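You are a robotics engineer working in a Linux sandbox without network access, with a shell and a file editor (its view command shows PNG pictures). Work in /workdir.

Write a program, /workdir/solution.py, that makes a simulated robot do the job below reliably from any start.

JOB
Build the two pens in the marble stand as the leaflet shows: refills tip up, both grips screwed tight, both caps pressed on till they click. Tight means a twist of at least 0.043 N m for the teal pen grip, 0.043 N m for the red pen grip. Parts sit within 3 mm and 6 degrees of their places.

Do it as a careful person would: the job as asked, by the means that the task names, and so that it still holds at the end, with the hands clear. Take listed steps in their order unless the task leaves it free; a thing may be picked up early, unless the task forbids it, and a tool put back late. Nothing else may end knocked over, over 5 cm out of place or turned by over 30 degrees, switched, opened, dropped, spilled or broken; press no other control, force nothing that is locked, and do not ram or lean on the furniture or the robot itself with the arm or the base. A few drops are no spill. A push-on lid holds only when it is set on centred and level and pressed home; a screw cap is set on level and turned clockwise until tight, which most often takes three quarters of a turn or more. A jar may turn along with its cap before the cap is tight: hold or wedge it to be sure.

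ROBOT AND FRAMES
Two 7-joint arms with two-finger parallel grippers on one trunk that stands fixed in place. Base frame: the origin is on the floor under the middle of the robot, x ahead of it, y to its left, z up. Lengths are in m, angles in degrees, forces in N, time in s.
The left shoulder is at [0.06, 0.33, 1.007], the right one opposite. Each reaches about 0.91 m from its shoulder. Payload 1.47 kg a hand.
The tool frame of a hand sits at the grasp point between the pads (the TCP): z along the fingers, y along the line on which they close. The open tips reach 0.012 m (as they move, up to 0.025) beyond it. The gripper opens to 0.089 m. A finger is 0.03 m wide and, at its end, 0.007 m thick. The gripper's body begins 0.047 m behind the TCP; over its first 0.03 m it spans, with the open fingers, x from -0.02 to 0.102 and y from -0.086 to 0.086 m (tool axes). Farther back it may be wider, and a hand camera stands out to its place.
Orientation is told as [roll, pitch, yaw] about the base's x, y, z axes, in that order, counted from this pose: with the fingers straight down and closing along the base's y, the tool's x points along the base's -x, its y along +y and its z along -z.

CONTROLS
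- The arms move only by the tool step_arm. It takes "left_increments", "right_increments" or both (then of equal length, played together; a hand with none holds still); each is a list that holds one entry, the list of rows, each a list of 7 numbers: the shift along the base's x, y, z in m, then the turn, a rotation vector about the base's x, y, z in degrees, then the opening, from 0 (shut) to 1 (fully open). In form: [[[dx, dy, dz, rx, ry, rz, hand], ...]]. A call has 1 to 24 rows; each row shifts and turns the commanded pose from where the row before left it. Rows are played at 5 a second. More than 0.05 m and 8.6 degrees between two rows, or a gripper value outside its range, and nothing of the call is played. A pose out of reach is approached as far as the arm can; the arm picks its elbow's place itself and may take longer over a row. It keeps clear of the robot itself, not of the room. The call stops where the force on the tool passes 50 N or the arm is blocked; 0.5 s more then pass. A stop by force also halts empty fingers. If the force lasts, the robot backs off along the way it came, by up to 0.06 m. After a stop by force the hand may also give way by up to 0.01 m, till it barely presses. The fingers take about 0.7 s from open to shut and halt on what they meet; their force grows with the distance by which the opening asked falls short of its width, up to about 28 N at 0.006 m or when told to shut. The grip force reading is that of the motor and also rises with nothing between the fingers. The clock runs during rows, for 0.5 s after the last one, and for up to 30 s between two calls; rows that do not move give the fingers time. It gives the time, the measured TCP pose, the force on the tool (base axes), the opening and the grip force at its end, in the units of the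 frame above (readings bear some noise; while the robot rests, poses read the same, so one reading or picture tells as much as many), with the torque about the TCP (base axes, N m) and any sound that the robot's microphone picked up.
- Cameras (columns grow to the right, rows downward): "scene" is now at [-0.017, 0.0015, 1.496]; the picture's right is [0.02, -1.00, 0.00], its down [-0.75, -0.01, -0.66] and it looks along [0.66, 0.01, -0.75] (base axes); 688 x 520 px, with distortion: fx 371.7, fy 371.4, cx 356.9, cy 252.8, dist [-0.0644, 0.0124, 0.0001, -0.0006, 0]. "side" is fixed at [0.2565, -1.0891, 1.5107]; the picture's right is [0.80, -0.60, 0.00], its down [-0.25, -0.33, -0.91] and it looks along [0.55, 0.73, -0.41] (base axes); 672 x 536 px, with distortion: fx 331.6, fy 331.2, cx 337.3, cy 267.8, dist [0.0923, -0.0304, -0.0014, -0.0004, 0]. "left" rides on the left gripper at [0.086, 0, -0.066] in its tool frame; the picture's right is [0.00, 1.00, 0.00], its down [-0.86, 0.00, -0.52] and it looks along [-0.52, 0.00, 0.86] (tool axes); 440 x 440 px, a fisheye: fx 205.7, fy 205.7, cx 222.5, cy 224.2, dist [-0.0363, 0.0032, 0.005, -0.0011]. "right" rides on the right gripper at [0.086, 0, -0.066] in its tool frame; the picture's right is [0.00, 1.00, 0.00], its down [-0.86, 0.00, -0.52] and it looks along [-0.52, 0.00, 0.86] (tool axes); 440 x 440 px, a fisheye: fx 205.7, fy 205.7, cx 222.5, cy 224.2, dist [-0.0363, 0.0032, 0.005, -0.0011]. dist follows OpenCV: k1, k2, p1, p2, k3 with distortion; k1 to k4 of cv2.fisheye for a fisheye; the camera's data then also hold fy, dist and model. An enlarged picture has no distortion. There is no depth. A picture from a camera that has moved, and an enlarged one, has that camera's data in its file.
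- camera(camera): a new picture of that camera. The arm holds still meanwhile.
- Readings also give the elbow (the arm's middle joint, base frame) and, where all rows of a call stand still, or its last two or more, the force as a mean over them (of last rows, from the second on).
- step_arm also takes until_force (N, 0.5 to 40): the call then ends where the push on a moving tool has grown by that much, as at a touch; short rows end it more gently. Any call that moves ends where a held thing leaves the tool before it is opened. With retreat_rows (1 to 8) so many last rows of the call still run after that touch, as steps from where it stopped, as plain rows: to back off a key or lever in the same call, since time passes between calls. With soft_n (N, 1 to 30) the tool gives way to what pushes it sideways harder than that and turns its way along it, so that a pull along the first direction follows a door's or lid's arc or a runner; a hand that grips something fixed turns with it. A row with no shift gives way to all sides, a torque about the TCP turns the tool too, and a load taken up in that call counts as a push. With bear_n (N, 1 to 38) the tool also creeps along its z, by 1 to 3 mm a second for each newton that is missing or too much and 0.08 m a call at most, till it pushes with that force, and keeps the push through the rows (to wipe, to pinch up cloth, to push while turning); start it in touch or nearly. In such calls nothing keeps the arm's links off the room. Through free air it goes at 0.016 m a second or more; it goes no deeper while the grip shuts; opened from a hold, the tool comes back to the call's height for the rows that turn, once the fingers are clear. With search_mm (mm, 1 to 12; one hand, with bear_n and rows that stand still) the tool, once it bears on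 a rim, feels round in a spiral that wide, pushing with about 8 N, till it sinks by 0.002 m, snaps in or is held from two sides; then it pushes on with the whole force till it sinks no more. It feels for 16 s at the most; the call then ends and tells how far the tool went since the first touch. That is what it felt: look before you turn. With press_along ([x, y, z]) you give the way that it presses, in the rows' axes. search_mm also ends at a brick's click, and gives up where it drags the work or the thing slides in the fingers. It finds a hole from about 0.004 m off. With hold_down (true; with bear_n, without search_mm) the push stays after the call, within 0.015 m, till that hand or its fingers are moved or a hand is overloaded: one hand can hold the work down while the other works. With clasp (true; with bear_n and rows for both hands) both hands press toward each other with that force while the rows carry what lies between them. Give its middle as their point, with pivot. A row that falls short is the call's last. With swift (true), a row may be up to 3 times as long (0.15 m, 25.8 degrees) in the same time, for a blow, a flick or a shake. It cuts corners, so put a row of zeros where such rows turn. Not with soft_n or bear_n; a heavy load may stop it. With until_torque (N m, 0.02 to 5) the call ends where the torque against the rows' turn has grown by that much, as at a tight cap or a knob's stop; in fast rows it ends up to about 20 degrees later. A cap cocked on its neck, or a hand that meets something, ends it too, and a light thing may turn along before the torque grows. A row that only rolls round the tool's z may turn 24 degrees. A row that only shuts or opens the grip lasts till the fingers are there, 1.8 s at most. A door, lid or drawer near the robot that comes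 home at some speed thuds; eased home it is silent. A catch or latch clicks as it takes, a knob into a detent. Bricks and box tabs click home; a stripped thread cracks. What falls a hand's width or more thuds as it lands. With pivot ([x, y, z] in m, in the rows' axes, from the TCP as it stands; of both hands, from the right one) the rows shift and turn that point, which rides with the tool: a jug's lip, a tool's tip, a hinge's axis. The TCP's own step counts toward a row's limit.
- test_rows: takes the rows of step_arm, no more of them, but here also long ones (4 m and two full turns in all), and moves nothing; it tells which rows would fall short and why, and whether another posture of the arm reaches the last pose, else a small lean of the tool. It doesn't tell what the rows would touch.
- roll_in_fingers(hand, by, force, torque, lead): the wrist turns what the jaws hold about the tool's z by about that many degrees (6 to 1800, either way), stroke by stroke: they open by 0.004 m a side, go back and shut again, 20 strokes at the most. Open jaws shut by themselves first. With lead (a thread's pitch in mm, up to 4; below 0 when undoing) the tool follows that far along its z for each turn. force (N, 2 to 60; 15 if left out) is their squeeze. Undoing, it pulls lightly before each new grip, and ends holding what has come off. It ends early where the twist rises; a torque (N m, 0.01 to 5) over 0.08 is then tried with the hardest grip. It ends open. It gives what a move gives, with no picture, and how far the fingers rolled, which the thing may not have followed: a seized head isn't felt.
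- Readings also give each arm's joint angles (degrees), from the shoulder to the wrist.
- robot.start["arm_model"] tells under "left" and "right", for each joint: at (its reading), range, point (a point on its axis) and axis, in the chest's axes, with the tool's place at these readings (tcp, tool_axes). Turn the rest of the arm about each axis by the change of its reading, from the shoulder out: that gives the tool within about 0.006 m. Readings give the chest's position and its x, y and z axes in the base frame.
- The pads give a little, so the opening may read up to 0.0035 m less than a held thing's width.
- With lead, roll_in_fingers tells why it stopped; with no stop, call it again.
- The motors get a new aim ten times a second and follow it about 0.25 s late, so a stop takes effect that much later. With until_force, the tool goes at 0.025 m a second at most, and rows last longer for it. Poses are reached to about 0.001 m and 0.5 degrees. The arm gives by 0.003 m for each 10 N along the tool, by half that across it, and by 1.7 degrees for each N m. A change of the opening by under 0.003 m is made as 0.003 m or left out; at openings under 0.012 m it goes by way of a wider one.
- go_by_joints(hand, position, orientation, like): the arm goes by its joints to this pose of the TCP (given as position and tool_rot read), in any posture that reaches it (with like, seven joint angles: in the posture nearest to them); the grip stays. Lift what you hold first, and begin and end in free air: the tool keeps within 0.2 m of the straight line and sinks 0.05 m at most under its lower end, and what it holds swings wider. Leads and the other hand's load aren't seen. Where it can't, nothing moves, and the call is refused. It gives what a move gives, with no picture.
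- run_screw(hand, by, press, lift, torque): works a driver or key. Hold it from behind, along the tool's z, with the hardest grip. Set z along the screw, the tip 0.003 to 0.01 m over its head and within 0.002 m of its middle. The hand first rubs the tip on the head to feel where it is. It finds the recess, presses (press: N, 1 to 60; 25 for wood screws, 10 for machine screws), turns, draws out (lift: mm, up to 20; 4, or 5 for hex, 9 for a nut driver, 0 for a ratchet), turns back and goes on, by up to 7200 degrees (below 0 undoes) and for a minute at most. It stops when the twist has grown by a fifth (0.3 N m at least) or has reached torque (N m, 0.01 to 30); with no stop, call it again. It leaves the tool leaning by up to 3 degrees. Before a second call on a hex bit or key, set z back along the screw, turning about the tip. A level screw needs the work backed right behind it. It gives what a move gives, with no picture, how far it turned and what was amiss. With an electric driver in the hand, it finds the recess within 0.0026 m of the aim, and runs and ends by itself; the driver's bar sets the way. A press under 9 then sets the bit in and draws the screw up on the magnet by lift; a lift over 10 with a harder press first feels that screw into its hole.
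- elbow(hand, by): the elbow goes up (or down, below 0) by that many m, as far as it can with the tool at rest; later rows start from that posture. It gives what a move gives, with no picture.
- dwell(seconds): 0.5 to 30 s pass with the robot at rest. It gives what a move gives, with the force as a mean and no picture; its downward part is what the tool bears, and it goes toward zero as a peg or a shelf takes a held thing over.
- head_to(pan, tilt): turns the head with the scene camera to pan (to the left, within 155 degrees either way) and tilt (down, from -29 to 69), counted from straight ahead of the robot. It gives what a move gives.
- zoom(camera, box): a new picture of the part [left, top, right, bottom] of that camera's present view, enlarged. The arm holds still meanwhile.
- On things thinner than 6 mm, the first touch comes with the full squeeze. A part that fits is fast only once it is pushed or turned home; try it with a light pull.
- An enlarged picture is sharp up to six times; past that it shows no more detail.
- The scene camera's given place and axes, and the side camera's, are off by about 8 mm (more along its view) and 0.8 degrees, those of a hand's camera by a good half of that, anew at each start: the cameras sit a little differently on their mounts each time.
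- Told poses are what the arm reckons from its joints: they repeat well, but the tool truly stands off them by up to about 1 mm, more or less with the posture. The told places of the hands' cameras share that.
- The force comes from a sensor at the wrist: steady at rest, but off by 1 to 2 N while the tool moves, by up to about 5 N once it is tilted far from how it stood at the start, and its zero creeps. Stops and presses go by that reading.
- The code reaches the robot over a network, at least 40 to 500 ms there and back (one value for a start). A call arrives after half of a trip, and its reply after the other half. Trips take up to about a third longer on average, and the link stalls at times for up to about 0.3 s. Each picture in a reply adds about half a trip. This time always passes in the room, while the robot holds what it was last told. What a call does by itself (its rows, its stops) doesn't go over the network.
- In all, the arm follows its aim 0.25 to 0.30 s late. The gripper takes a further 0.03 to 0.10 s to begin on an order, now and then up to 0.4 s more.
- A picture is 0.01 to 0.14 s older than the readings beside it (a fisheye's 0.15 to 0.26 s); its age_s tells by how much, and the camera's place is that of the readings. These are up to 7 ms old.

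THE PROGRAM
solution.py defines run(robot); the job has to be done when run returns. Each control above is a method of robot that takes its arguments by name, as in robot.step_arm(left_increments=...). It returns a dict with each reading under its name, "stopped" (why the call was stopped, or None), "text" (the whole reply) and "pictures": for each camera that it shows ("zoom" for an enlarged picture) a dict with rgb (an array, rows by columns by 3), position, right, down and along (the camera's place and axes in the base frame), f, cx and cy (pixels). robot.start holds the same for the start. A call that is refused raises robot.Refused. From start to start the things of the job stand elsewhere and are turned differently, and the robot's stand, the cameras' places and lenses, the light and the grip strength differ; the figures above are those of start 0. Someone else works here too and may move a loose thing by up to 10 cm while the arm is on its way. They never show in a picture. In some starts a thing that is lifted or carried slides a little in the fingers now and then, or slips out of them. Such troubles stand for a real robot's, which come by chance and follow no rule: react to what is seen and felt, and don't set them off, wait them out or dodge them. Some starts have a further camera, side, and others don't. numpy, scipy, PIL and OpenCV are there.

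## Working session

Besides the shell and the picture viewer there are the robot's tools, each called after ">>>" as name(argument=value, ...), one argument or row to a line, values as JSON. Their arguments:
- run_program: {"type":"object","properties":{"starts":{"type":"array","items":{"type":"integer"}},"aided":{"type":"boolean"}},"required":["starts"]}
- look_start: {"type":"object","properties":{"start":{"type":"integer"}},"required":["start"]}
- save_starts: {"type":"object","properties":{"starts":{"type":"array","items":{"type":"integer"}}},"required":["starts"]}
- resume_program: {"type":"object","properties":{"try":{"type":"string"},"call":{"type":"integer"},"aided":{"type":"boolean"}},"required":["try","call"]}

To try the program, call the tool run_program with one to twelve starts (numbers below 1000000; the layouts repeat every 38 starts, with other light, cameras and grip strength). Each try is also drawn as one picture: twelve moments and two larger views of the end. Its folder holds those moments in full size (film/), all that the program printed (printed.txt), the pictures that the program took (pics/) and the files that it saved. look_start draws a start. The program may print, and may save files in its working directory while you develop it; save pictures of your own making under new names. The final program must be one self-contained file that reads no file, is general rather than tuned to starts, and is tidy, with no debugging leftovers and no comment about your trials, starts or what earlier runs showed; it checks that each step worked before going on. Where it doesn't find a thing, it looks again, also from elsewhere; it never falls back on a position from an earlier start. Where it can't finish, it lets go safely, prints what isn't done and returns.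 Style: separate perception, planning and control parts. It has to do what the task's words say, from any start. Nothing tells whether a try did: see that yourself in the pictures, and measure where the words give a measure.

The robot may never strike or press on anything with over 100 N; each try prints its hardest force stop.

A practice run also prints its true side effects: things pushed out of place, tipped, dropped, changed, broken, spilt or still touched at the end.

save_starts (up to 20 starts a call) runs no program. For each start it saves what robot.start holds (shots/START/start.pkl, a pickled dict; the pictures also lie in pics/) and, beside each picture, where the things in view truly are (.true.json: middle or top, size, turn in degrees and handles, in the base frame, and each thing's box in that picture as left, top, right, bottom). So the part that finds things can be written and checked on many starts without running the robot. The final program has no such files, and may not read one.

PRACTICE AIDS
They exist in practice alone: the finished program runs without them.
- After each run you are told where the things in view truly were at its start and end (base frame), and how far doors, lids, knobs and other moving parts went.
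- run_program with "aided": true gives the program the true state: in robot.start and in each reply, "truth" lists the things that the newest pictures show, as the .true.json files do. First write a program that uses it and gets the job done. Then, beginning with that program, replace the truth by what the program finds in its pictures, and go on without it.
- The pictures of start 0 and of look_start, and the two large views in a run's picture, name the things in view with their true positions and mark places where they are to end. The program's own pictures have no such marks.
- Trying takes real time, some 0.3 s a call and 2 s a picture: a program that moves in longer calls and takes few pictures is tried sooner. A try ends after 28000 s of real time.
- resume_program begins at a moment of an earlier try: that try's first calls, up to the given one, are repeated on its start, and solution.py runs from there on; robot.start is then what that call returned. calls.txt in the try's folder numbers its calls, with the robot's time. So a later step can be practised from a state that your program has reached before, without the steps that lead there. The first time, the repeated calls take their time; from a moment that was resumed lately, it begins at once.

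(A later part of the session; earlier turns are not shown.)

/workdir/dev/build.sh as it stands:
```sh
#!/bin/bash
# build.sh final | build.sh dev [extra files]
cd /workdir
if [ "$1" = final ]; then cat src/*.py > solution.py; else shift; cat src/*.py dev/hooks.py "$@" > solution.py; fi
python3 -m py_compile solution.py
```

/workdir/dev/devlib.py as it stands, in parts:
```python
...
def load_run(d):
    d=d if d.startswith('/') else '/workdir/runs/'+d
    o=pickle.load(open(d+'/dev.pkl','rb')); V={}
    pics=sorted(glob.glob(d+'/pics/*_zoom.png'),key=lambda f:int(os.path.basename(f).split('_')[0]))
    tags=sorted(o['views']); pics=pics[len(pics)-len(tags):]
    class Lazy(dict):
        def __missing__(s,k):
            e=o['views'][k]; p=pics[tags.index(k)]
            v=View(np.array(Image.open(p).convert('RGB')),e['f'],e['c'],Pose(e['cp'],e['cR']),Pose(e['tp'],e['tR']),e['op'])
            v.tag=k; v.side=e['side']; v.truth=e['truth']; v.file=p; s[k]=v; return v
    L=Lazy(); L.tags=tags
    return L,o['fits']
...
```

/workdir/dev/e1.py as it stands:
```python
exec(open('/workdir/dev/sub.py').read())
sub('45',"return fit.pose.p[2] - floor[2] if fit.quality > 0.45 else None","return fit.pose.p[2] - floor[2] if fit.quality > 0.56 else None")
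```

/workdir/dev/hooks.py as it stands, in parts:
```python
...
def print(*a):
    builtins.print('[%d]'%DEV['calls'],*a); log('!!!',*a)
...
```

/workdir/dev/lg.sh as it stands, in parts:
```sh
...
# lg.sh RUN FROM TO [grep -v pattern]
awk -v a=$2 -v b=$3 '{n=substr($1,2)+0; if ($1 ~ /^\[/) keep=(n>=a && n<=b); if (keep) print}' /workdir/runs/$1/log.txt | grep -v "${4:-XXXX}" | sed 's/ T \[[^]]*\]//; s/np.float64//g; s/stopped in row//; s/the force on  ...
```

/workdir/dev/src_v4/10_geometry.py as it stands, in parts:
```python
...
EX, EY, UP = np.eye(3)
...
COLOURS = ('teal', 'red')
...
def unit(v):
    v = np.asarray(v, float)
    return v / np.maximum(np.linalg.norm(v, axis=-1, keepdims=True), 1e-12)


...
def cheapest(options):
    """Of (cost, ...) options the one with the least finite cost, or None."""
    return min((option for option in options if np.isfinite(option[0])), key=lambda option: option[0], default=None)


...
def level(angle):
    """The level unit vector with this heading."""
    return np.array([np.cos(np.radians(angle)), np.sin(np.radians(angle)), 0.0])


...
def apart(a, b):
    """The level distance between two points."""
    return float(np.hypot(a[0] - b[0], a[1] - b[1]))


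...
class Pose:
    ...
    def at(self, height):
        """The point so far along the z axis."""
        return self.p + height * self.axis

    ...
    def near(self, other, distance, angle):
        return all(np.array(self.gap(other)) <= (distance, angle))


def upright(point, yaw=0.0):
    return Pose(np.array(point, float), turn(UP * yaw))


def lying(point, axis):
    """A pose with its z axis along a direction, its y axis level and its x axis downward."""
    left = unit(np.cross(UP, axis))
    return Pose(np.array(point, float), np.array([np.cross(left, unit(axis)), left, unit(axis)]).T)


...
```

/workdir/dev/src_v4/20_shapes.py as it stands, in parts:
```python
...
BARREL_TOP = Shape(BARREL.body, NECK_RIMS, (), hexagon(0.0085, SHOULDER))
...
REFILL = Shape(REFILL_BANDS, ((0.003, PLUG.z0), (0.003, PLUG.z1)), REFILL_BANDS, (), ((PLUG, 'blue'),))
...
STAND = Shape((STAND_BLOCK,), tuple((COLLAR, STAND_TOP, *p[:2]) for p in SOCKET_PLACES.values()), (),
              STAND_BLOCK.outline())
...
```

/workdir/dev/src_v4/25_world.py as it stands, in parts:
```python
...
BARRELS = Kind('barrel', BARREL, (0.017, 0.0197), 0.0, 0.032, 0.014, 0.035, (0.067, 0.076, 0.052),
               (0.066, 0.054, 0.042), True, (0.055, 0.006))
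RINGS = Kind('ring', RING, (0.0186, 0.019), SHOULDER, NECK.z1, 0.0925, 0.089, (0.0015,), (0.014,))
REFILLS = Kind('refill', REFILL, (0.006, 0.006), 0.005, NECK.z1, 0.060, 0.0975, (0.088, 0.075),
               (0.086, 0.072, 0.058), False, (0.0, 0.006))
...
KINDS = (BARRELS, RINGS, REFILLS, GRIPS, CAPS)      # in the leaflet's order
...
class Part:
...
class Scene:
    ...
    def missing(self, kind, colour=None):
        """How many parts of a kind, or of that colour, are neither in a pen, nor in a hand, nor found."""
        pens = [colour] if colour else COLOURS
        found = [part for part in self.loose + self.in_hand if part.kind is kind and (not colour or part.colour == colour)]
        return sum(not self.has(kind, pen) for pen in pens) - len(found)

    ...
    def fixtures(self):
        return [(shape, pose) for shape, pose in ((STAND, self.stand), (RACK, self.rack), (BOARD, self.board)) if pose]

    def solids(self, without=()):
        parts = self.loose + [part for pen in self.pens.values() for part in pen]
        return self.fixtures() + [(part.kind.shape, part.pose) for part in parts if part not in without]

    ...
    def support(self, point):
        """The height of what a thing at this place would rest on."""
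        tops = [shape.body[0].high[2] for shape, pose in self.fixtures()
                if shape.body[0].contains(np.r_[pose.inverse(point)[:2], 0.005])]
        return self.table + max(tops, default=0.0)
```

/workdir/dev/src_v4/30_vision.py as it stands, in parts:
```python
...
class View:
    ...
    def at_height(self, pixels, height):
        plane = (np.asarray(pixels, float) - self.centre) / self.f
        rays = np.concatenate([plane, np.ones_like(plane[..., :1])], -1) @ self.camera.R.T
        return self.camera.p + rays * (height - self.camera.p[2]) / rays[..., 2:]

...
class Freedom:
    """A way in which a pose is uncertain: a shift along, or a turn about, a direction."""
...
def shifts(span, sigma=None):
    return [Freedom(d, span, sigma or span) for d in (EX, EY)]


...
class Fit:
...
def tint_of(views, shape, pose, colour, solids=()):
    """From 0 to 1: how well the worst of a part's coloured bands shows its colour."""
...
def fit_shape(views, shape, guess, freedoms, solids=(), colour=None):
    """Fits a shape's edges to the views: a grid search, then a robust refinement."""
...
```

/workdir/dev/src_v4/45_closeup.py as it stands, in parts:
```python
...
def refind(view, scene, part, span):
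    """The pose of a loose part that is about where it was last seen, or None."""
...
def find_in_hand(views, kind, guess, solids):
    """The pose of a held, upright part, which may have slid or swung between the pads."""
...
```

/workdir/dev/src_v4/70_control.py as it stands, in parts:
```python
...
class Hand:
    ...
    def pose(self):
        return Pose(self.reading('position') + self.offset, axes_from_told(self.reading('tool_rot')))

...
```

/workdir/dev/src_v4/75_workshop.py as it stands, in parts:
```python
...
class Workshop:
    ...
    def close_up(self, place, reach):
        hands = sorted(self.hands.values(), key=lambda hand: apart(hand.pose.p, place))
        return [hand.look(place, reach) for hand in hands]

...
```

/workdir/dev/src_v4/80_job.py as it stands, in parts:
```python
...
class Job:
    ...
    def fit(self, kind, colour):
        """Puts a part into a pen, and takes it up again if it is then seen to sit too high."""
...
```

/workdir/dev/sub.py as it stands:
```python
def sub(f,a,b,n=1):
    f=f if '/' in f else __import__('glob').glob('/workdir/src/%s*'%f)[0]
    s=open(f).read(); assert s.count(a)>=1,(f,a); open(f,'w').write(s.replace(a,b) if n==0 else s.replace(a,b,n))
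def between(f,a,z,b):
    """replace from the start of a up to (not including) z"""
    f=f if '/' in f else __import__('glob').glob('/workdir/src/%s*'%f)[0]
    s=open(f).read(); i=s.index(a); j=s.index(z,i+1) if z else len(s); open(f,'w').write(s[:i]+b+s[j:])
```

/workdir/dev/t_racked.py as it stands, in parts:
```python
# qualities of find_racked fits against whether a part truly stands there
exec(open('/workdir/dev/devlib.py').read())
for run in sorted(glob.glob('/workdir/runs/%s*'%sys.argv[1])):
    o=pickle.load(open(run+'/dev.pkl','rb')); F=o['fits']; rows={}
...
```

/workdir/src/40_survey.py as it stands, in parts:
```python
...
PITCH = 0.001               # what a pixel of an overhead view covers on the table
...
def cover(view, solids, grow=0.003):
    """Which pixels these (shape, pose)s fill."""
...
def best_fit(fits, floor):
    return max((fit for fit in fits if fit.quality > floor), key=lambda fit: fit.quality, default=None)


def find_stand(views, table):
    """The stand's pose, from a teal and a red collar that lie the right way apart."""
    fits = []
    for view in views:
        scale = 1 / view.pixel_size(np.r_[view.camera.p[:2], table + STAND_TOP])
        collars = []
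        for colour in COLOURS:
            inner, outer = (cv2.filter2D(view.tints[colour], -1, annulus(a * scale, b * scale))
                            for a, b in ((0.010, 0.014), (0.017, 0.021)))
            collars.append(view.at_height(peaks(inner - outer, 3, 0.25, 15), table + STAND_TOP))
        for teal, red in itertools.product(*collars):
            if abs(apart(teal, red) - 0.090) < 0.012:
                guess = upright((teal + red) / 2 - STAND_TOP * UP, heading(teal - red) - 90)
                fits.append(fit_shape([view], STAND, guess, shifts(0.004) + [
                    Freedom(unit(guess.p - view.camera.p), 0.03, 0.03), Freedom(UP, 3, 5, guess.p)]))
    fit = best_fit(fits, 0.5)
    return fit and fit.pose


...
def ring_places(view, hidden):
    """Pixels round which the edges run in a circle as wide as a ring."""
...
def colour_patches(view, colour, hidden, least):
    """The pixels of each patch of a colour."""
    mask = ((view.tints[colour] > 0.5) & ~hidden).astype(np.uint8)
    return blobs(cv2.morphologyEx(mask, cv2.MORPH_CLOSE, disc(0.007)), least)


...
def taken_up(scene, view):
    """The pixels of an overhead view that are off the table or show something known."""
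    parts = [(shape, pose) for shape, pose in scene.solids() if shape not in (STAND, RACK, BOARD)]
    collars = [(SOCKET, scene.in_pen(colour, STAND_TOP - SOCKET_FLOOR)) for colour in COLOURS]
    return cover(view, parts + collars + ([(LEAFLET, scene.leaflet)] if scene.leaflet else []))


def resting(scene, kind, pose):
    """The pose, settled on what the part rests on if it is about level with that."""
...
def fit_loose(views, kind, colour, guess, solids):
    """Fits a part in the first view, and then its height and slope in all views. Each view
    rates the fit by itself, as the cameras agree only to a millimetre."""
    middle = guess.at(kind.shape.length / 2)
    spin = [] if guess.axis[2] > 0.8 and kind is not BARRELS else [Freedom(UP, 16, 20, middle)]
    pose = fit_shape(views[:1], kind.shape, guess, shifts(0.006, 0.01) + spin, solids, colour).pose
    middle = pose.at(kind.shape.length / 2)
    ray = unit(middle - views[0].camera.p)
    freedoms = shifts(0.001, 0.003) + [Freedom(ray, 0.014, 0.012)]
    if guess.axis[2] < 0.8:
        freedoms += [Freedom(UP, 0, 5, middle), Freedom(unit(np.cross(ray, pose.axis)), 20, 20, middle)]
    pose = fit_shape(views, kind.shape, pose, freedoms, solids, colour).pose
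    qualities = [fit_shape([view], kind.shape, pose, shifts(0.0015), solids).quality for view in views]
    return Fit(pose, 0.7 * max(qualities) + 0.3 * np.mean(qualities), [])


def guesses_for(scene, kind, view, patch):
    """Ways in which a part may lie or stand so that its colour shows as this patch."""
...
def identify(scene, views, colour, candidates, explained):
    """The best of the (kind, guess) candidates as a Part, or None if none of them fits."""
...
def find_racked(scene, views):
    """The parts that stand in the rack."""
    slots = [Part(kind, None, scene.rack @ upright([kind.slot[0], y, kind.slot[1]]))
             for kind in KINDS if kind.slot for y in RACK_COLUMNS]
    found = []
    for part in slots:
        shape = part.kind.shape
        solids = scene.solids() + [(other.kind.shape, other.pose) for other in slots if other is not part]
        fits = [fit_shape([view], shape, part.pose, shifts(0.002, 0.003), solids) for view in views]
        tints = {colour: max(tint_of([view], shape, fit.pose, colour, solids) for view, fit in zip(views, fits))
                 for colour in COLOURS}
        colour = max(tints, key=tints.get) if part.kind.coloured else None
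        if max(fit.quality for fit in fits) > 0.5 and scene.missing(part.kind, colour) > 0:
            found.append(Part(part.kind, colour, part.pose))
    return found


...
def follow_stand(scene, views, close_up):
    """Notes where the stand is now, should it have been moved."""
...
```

```bash
cd /workdir && cat > dev/t_racked2.py <<'E'
exec(open('/workdir/dev/devlib.py').read())
rows={}
for run in sorted(sum([glob.glob('/workdir/runs/%s*'%a) for a in sys.argv[1:]],[])):
    o=pickle.load(open(run+'/dev.pkl','rb')); F=o['fits']
    for i,a in enumerate(F[:-1]):
        b=F[i+1]
        if a['shape']==b['shape'] and a['shape'] in('REFILL','GRIP','BARREL') and len(a['free'])==2==len(b['free']) and abs(a['free'][0][1]-.002)<1e-9 and np.allclose(a['guess'][0],b['guess'][0]) and a['tags']!=b['tags']:
            S=globals()[a['shape']]; m=Pose(*a['guess']).at(S.length/2)
            T=[t for k in a['tags']+b['tags'] for t in (o['views'][k]['truth'] or []) if a['shape'].lower() in t['name'] and 'rack' not in t['name'] and np.linalg.norm(np.array(t['centre'])-m)<.008]
            q=[a['q'],b['q']]
            rows.setdefault((a['shape'],bool(T)),[]).append((round(.7*max(q)+.3*np.mean(q),2),round(max(q),2),run[-3:],a['n']))
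for k,v in sorted(rows.items()): print(k,len(v),str(sorted(v)[:7] if k[1] else sorted(v)[-7:]).replace('np.float64',''))
E
python3 dev/t_racked2.py 026 027 028
```

```text
('BARREL', False) 312 [((0.39), 0.41, '197', 346), ((0.39), 0.43, '193', 304), ((0.39), 0.46, '209', 323), ((0.41), 0.46, '216', 305), ((0.45), 0.46, '208', 684), ((0.48), 0.5, '208', 252), ((0.53), 0.56, '208', 459)]
('BARREL', True) 100 [((0.49), 0.5, '209', 103), ((0.62), 0.63, '209', 178), ((0.7), 0.71, '215', 100), ((0.73), 0.75, '113', 45), ((0.74), 0.75, 't82', 46), ((0.74), 0.76, 't82', 44), ((0.75), 0.76, '172', 46)]
('GRIP', False) 102 [((0.44), 0.47, '208', 690), ((0.46), 0.48, '208', 465), ((0.46), 0.5, 't77', 171), ((0.49), 0.5, 't77', 937), ((0.5), 0.55, '113', 172), ((0.54), 0.56, '208', 625), ((0.56), 0.58, '208', 400)]
('GRIP', True) 310 [((0.65), 0.77, '192', 460), ((0.65), 0.77, '192', 839), ((0.66), 0.77, '197', 112), ((0.66), 0.77, '218', 331), ((0.69), 0.81, '164', 149), ((0.7), 0.7, '214', 666), ((0.7), 0.72, '214', 110)]
('REFILL', False) 203 [((0.28), 0.33, '169', 246), ((0.29), 0.34, '164', 211), ((0.32), 0.36, '216', 387), ((0.35), 0.41, '192', 636), ((0.46), 0.54, '193', 256), ((0.55), 0.65, '214', 262), ((0.57), 0.67, '216', 257)]
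('REFILL', True) 209 [((0.74), 0.88, '208', 106), ((0.76), 0.76, '215', 599), ((0.78), 0.79, '215', 1102), ((0.78), 0.83, '166', 119), ((0.79), 0.79, '215', 853), ((0.8), 0.81, '215', 597), ((0.8), 0.83, '215', 350)]
```

```bash
cd /workdir && python3 - <<'E'
exec(open('dev/sub.py').read())
sub('40','''def find_stand(views, table):''','''def joint_quality(fits):
    """One rating for fits of the same thing in several views, of which the best counts most."""
    qualities = [fit.quality for fit in fits]
    return 0.7 * max(qualities) + 0.3 * np.mean(qualities)


def find_stand(views, table):''')
sub('40','''    qualities = [fit_shape([view], kind.shape, pose, shifts(0.0015), solids).quality for view in views]
    return Fit(pose, 0.7 * max(qualities) + 0.3 * np.mean(qualities), [])
''','''    return Fit(pose, joint_quality([fit_shape([view], kind.shape, pose, shifts(0.0015), solids) for view in views]), [])
''')
sub('40','if max(fit.quality for fit in fits) > 0.5 and scene.missing','if joint_quality(fits) > 0.6 and scene.missing')
E
sed -n '/^def identify/,/^def follow_stand/p' src/40_survey.py >/dev/null; python3 dev/t_loose.py 028 REFILL | cut -c1-170 | head -70
```

```text
1 start192 [359, 360] true-fit [11.  87.2 15. ] [0.29 0.46] Q 0.44 tint 0.18 [-0.15 -0.99  0.07]
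2 start192 [375, 376] true-fit [-0.3 -0.3 -4. ] [0.79 0.75] Q 0.79 tint 0.99 [ 0.23  0.93 -0.28]
4 start192 [451, 452] true-fit [29.6 -3.  79.2] [0.26 0.58] Q 0.53 tint 0.49 [-0.05 -0.87 -0.49]
5 start192 [476, 477] true-fit [-0.7 -1.1 -5.3] [0.77 0.78] Q 0.78 tint 0.88 [ 0.23  0.93 -0.29]
6 start193 [301, 302] true-fit [0.4 0.8 3.9] [0.86 0.6 ] Q 0.82 tint 0.79 [-1.   -0.08  0.01]
7 start193 [363, 364] true-fit [-0.6  0.4  2.3] [0.9  0.93] Q 0.92 tint 0.79 [-1.   -0.08 -0.01]
8 start195 [304, 305] true-fit [-0.4  1.7  1.2] [0.84 0.81] Q 0.83 tint 0.87 [ 0.55 -0.84  0.  ]
9 start197 [272, 273] true-fit [-1.6 -0.4  3.6] [0.39 0.53] Q 0.51 tint 1.00 [-0.51  0.84  0.17]
10 start208 [268, 269] true-fit [ 1.5  1.2 -0.7] [0.77 0.83] Q 0.82 tint 0.73 [ 0.25 -0.97  0.  ]
11 start208 [331, 332] true-fit [0.1 0.9 3. ] [0.73 0.81] Q 0.80 tint 0.97 [ 0.24 -0.97 -0.04]
12 start209 [339, 340] true-fit [ 0.9 -0.1  1.7] [0.91 0.84] Q 0.90 tint 0.87 [-0.94 -0.34 -0.03]
13 start212 [357, 358] true-fit [-0.9  1.1 -2. ] [0.79 0.8 ] Q 0.80 tint 1.00 [ 0.4  -0.91  0.02]
14 start212 [388, 389] true-fit [-1.9  0.4  0.7] [0.82 0.7 ] Q 0.80 tint 0.87 [ 0.41 -0.91 -0.01]
15 start212 [418, 419] true-fit [ 1.4  1.8 -2.4] [0.75 0.83] Q 0.82 tint 0.90 [ 0.37 -0.93  0.04]
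16 start212 [451, 452] true-fit [-0.8  0.1  2.4] [0.83 0.82] Q 0.82 tint 0.87 [ 0.41 -0.91 -0.01]
17 start212 [482, 483] true-fit [-1.6  1.5 -2.5] [0.73 0.76] Q 0.76 tint 0.98 [ 0.41 -0.91  0.02]
18 start214 [306, 307] true-fit [  3.6 -52.6  75.3] [0.18 0.67] Q 0.59 tint 0.41 [-0.1   0.96 -0.26]
19 start214 [363, 364] true-fit [ -1.8 -59.   34.4] [0.09 0.87] Q 0.76 tint 0.12 [ 0.63  0.77 -0.1 ]
20 start214 [377, 378] true-fit [39.3 48.4 31.6] [0.46 0.39] Q 0.45 tint 0.19 [-0.07 -1.    0.03]
21 start214 [393, 394] true-fit [ 39.1 -71.5  50.8] [0.  0.9] Q 0.76 tint 0.31 [-0.09  0.98 -0.2 ]
22 start214 [421, 422] true-fit [46.6 47.3 28.7] [0.45 0.42] Q 0.45 tint 0.32 [-0.18 -0.98  0.04]
23 start214 [423, 424] true-fit [ -1.6 -59.4  33.2] [0.1  0.89] Q 0.78 tint 0.13 [ 0.63  0.77 -0.07]
24 start214 [437, 438] true-fit [39.9 47.1 27. ] [0.47 0.38] Q 0.46 tint 0.22 [-0.07 -1.    0.07]
25 start214 [453, 454] true-fit [ 38.9 -70.9  51.2] [0.   0.89] Q 0.76 tint 0.35 [-0.08  0.97 -0.21]
26 start214 [484, 485] true-fit [ -1.2 -59.3  34.9] [0.08 0.85] Q 0.74 tint 0.12 [ 0.63  0.77 -0.09]
28 start214 [514, 515] true-fit [  4.1 -55.5  61.8] [0.18 0.65] Q 0.58 tint 0.37 [-0.07  1.   -0.03]
29 start214 [544, 545] true-fit [ -1.4 -59.2  34.3] [0.11 0.92] Q 0.79 tint 0.11 [ 0.63  0.77 -0.1 ]
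30 start214 [558, 559] true-fit [38.6 48.  37.8] [0.46 0.45] Q 0.46 tint 0.15 [-0.05 -1.   -0.06]
31 start214 [574, 575] true-fit [ 39.4 -71.3  51.1] [0.   0.87] Q 0.74 tint 0.28 [-0.09  0.98 -0.2 ]
32 start214 [604, 605] true-fit [-15.2   5.   29.3] [0.71 0.15] Q 0.62 tint 0.27 [ 0.95 -0.32  0.04]
33 start216 [300, 301] true-fit [ 0.4 -1.4  3.2] [0.88 0.91] Q 0.90 tint 0.75 [ 0.94  0.34 -0.02]
34 start218 [281, 282] true-fit [ 1.3  0.3 -0.9] [0.88 0.8 ] Q 0.87 tint 0.73 [ 0.03 -1.    0.01]
35 start218 [350, 351] true-fit [ 1.1 -0.3 -2.5] [0.88 0.75] Q 0.86 tint 0.64 [ 0.05 -1.    0.03]
```

```bash
cd /workdir && python3 - <<'E'
exec(open('dev/sub.py').read())
between('40','def identify(','def find_racked(','''def identify(scene, views, colour, candidates, explained):
    """The best of the (kind, guess) candidates as a Part, or None if none of them fits."""
    options = []
    for kind, guess in candidates:
        fit = fit_loose(views, kind, colour, guess, scene.solids())
        tint = tint_of(views, kind.shape, fit.pose, colour, scene.solids())
        if fit.quality > (0.78 if kind is RINGS else 0.48) and tint > (0.55 if kind is REFILLS else 0.2):
            part = Part(kind, colour if kind.coloured else None, resting(scene, kind, fit.pose))
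            options.append((-fit.quality - 0.5 * tint - explained(kind, fit.pose), part))
    best = cheapest(options)
    return best and best[1]


''')
between('40','def find_loose(','def follow_stand(','''def ring_guesses(scene, view):
    """Yields lists of ways in which a ring may lie flat, or else stand on its rim, at one place."""
    for pixel in ring_places(view, taken_up(scene, view)):
        place = view.at_height(pixel, scene.table + 0.015)
        supports = sorted({scene.support(place + 0.01 * level(angle)) for angle in range(0, 360, 90)})
        yield [upright(view.at_height(pixel, height + 0.004) - 0.004 * UP) for height in supports]
    wooden = [(shape, pose) for shape, pose in scene.fixtures() if shape is not STAND]
    for patch in colour_patches(view, 'gold', taken_up(scene, view) | cover(view, wooden), 15):
        if np.ptp(patch, axis=0).max() < 0.028 / PITCH:
            pixel = patch.mean(axis=0)
            middle = view.at_height(pixel, scene.support(view.at_height(pixel, scene.table + 0.015)) + RINGS.radius)
            yield [lying(middle - 0.004 * level(angle), level(angle)) for angle in range(0, 180, 30)]


def refill_guesses(scene, view):
    """Yields lists of ways in which a refill may lie or stand with its blue plug at one place."""
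    for patch in colour_patches(view, 'blue', taken_up(scene, view), 6):
        flat, _, standing = guesses_for(scene, REFILLS, view, patch)
        fits = [fit_shape([view], REFILL, flat, shifts(0.002) + [Freedom(UP, 180, 1e4, flat.at(0.003))], scene.solids()),
                fit_shape([view], REFILL, standing, shifts(0.003), scene.solids())]
        yield [fit.pose for fit in fits if fit.quality > 0.4]


def find_loose(scene, view, close_up):
    """Adds the missing parts that an overhead view shows to the scene."""
    def add(colour, candidates, reach, explained=lambda kind, pose: 0):
        places = [guess.at(kind.shape.length / 2) for kind, guess in candidates]
        if places and all(apart(places[0], part.middle) > 0.01 for part in scene.loose):
            part = identify(scene, close_up(places[0], reach), colour, candidates, explained)
            scene.loose += [part] if part else []

    for colour in COLOURS:
        for patch in colour_patches(view, colour, taken_up(scene, view), 60):
            kinds = [kind for kind in KINDS if kind.coloured and scene.missing(kind, colour) > 0]
            add(colour, [(kind, guess) for kind in kinds for guess in guesses_for(scene, kind, view, patch)],
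                0.015 + max((kind.shape.length for kind in kinds), default=0) / 2, partial(share_explained, view, patch))
    for kind, colour, reach, places in ((RINGS, None, 0.024, ring_guesses), (REFILLS, 'blue', 0.075, refill_guesses)):
        for guesses in places(scene, view) if scene.missing(kind) > 0 else ():
            add(colour, [(kind, guess) for guess in guesses], reach)
            if scene.missing(kind) <= 0:
                break


''')
between('45','def refind(','def find_in_hand(','''def refind(view, scene, part, span):
    """The pose of a loose part that is about where it was last seen, or None."""
    kind, others = part.kind, scene.solids([part])
    shape = BARREL_TOP if kind is BARRELS and part.stands else kind.shape
    colour = None if part.stands else 'blue' if kind is REFILLS else part.colour

    def fit_at_height(guess):
        spin = [Freedom(UP, 6, 8, guess.at(shape.length / 2))] if kind is BARRELS or not part.stands else []
        return fit_shape([view], shape, guess, shifts(span) + [Freedom(UP, 0, 0.0004)] + spin, others, colour)

    fit = fit_at_height(part.pose)
    if not part.stands:
        middle = fit.pose.at(shape.length / 2)
        leaning = fit_shape([view], shape, fit.pose, shifts(0.001, 0.003) + [
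            Freedom(unit(middle - view.camera.p), 0.008, 0.006), Freedom(UP, 0, 5, middle),
            Freedom(unit(np.cross(UP, fit.pose.axis)), 24, 15, middle)], others, colour)
        if leaning.quality > fit.quality + 0.06 and not leaning.pose.near(fit.pose, 0.005, 5):
            fit = best_fit([fit, fit_at_height(resting(scene, kind, leaning.pose))], -1)
    coloured = part.stands or not part.colour or tint_of([view], shape, fit.pose, colour, others) > 0.15
    return fit.pose if fit.quality > 0.5 and coloured else None


''')
E
cat dev/t_lean.py | head -40; cat dev/resume.sh
```

```text
exec(open('/workdir/dev/devlib.py').read())
for run in sorted(glob.glob('/workdir/runs/026_*')):
    V,F=load_run(run)
    for f in F:
        if f['shape']!='CAP' or 'o' in f['tags'] or len(f['free'])!=4 or len(f['tags'])>1 or abs(f['pose'][1][2,2])>.8 or f['q']<.5 or abs(f['free'][3][1]-6)>1e-6: continue
        v=V[f['tags'][0]]; pose=Pose(*f['pose']); mid=pose.at(.024); ray=unit(mid-v.camera.p); across=unit(np.cross(UP,pose.axis))
        T=min((t for t in v.truth if 'pen cap' in t['name']),key=lambda t:np.linalg.norm(np.array(t['centre'])-mid))
        out=''
        for dz,ds in((0,0),(0.004,-15),(-0.003,12)):
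            g=pose.turned(turn(across*ds),mid).shifted(ray*dz); m=g.at(.024)
            r=fit_shape([v],CAP,g,shifts(0.001,0.003)+[Freedom(ray,0.006,0.006),Freedom(UP,0,5,m),Freedom(across,20,15,m)],solids_of(f),f['colour'])
            out+=' | q%.2f dz %4.1f slope %5.1f'%(r.quality,(r.pose.at(.024)[2]-T['centre'][2])*1000,np.degrees(np.arcsin(r.pose.axis[2]))-(90-T['tilt']))
        print(run[-8:],f['tags'],'d%.2f'%np.linalg.norm(mid-v.camera.p),'q%.2f'%f['q'],T['tilt'],out)
#!/bin/bash
# resume.sh RUN [CALL] [extra]: lists saved states, or builds a dev solution that resumes at CALL
cd /workdir
python3 - "$@" <<'PY'
import pickle,sys,numpy as np
S=pickle.load(open('/workdir/runs/%s/dev.pkl'%sys.argv[1],'rb'))['states']
if len(sys.argv)<3: print({k:len(v['done']) for k,v in S.items()})
else: open('/workdir/dev/_resume.py','w').write('from numpy import array\nRESUME='+repr(S[int(sys.argv[2])])+'\n')
PY
[ -n "$2" ] && dev/build.sh dev dev/_resume.py $3
```

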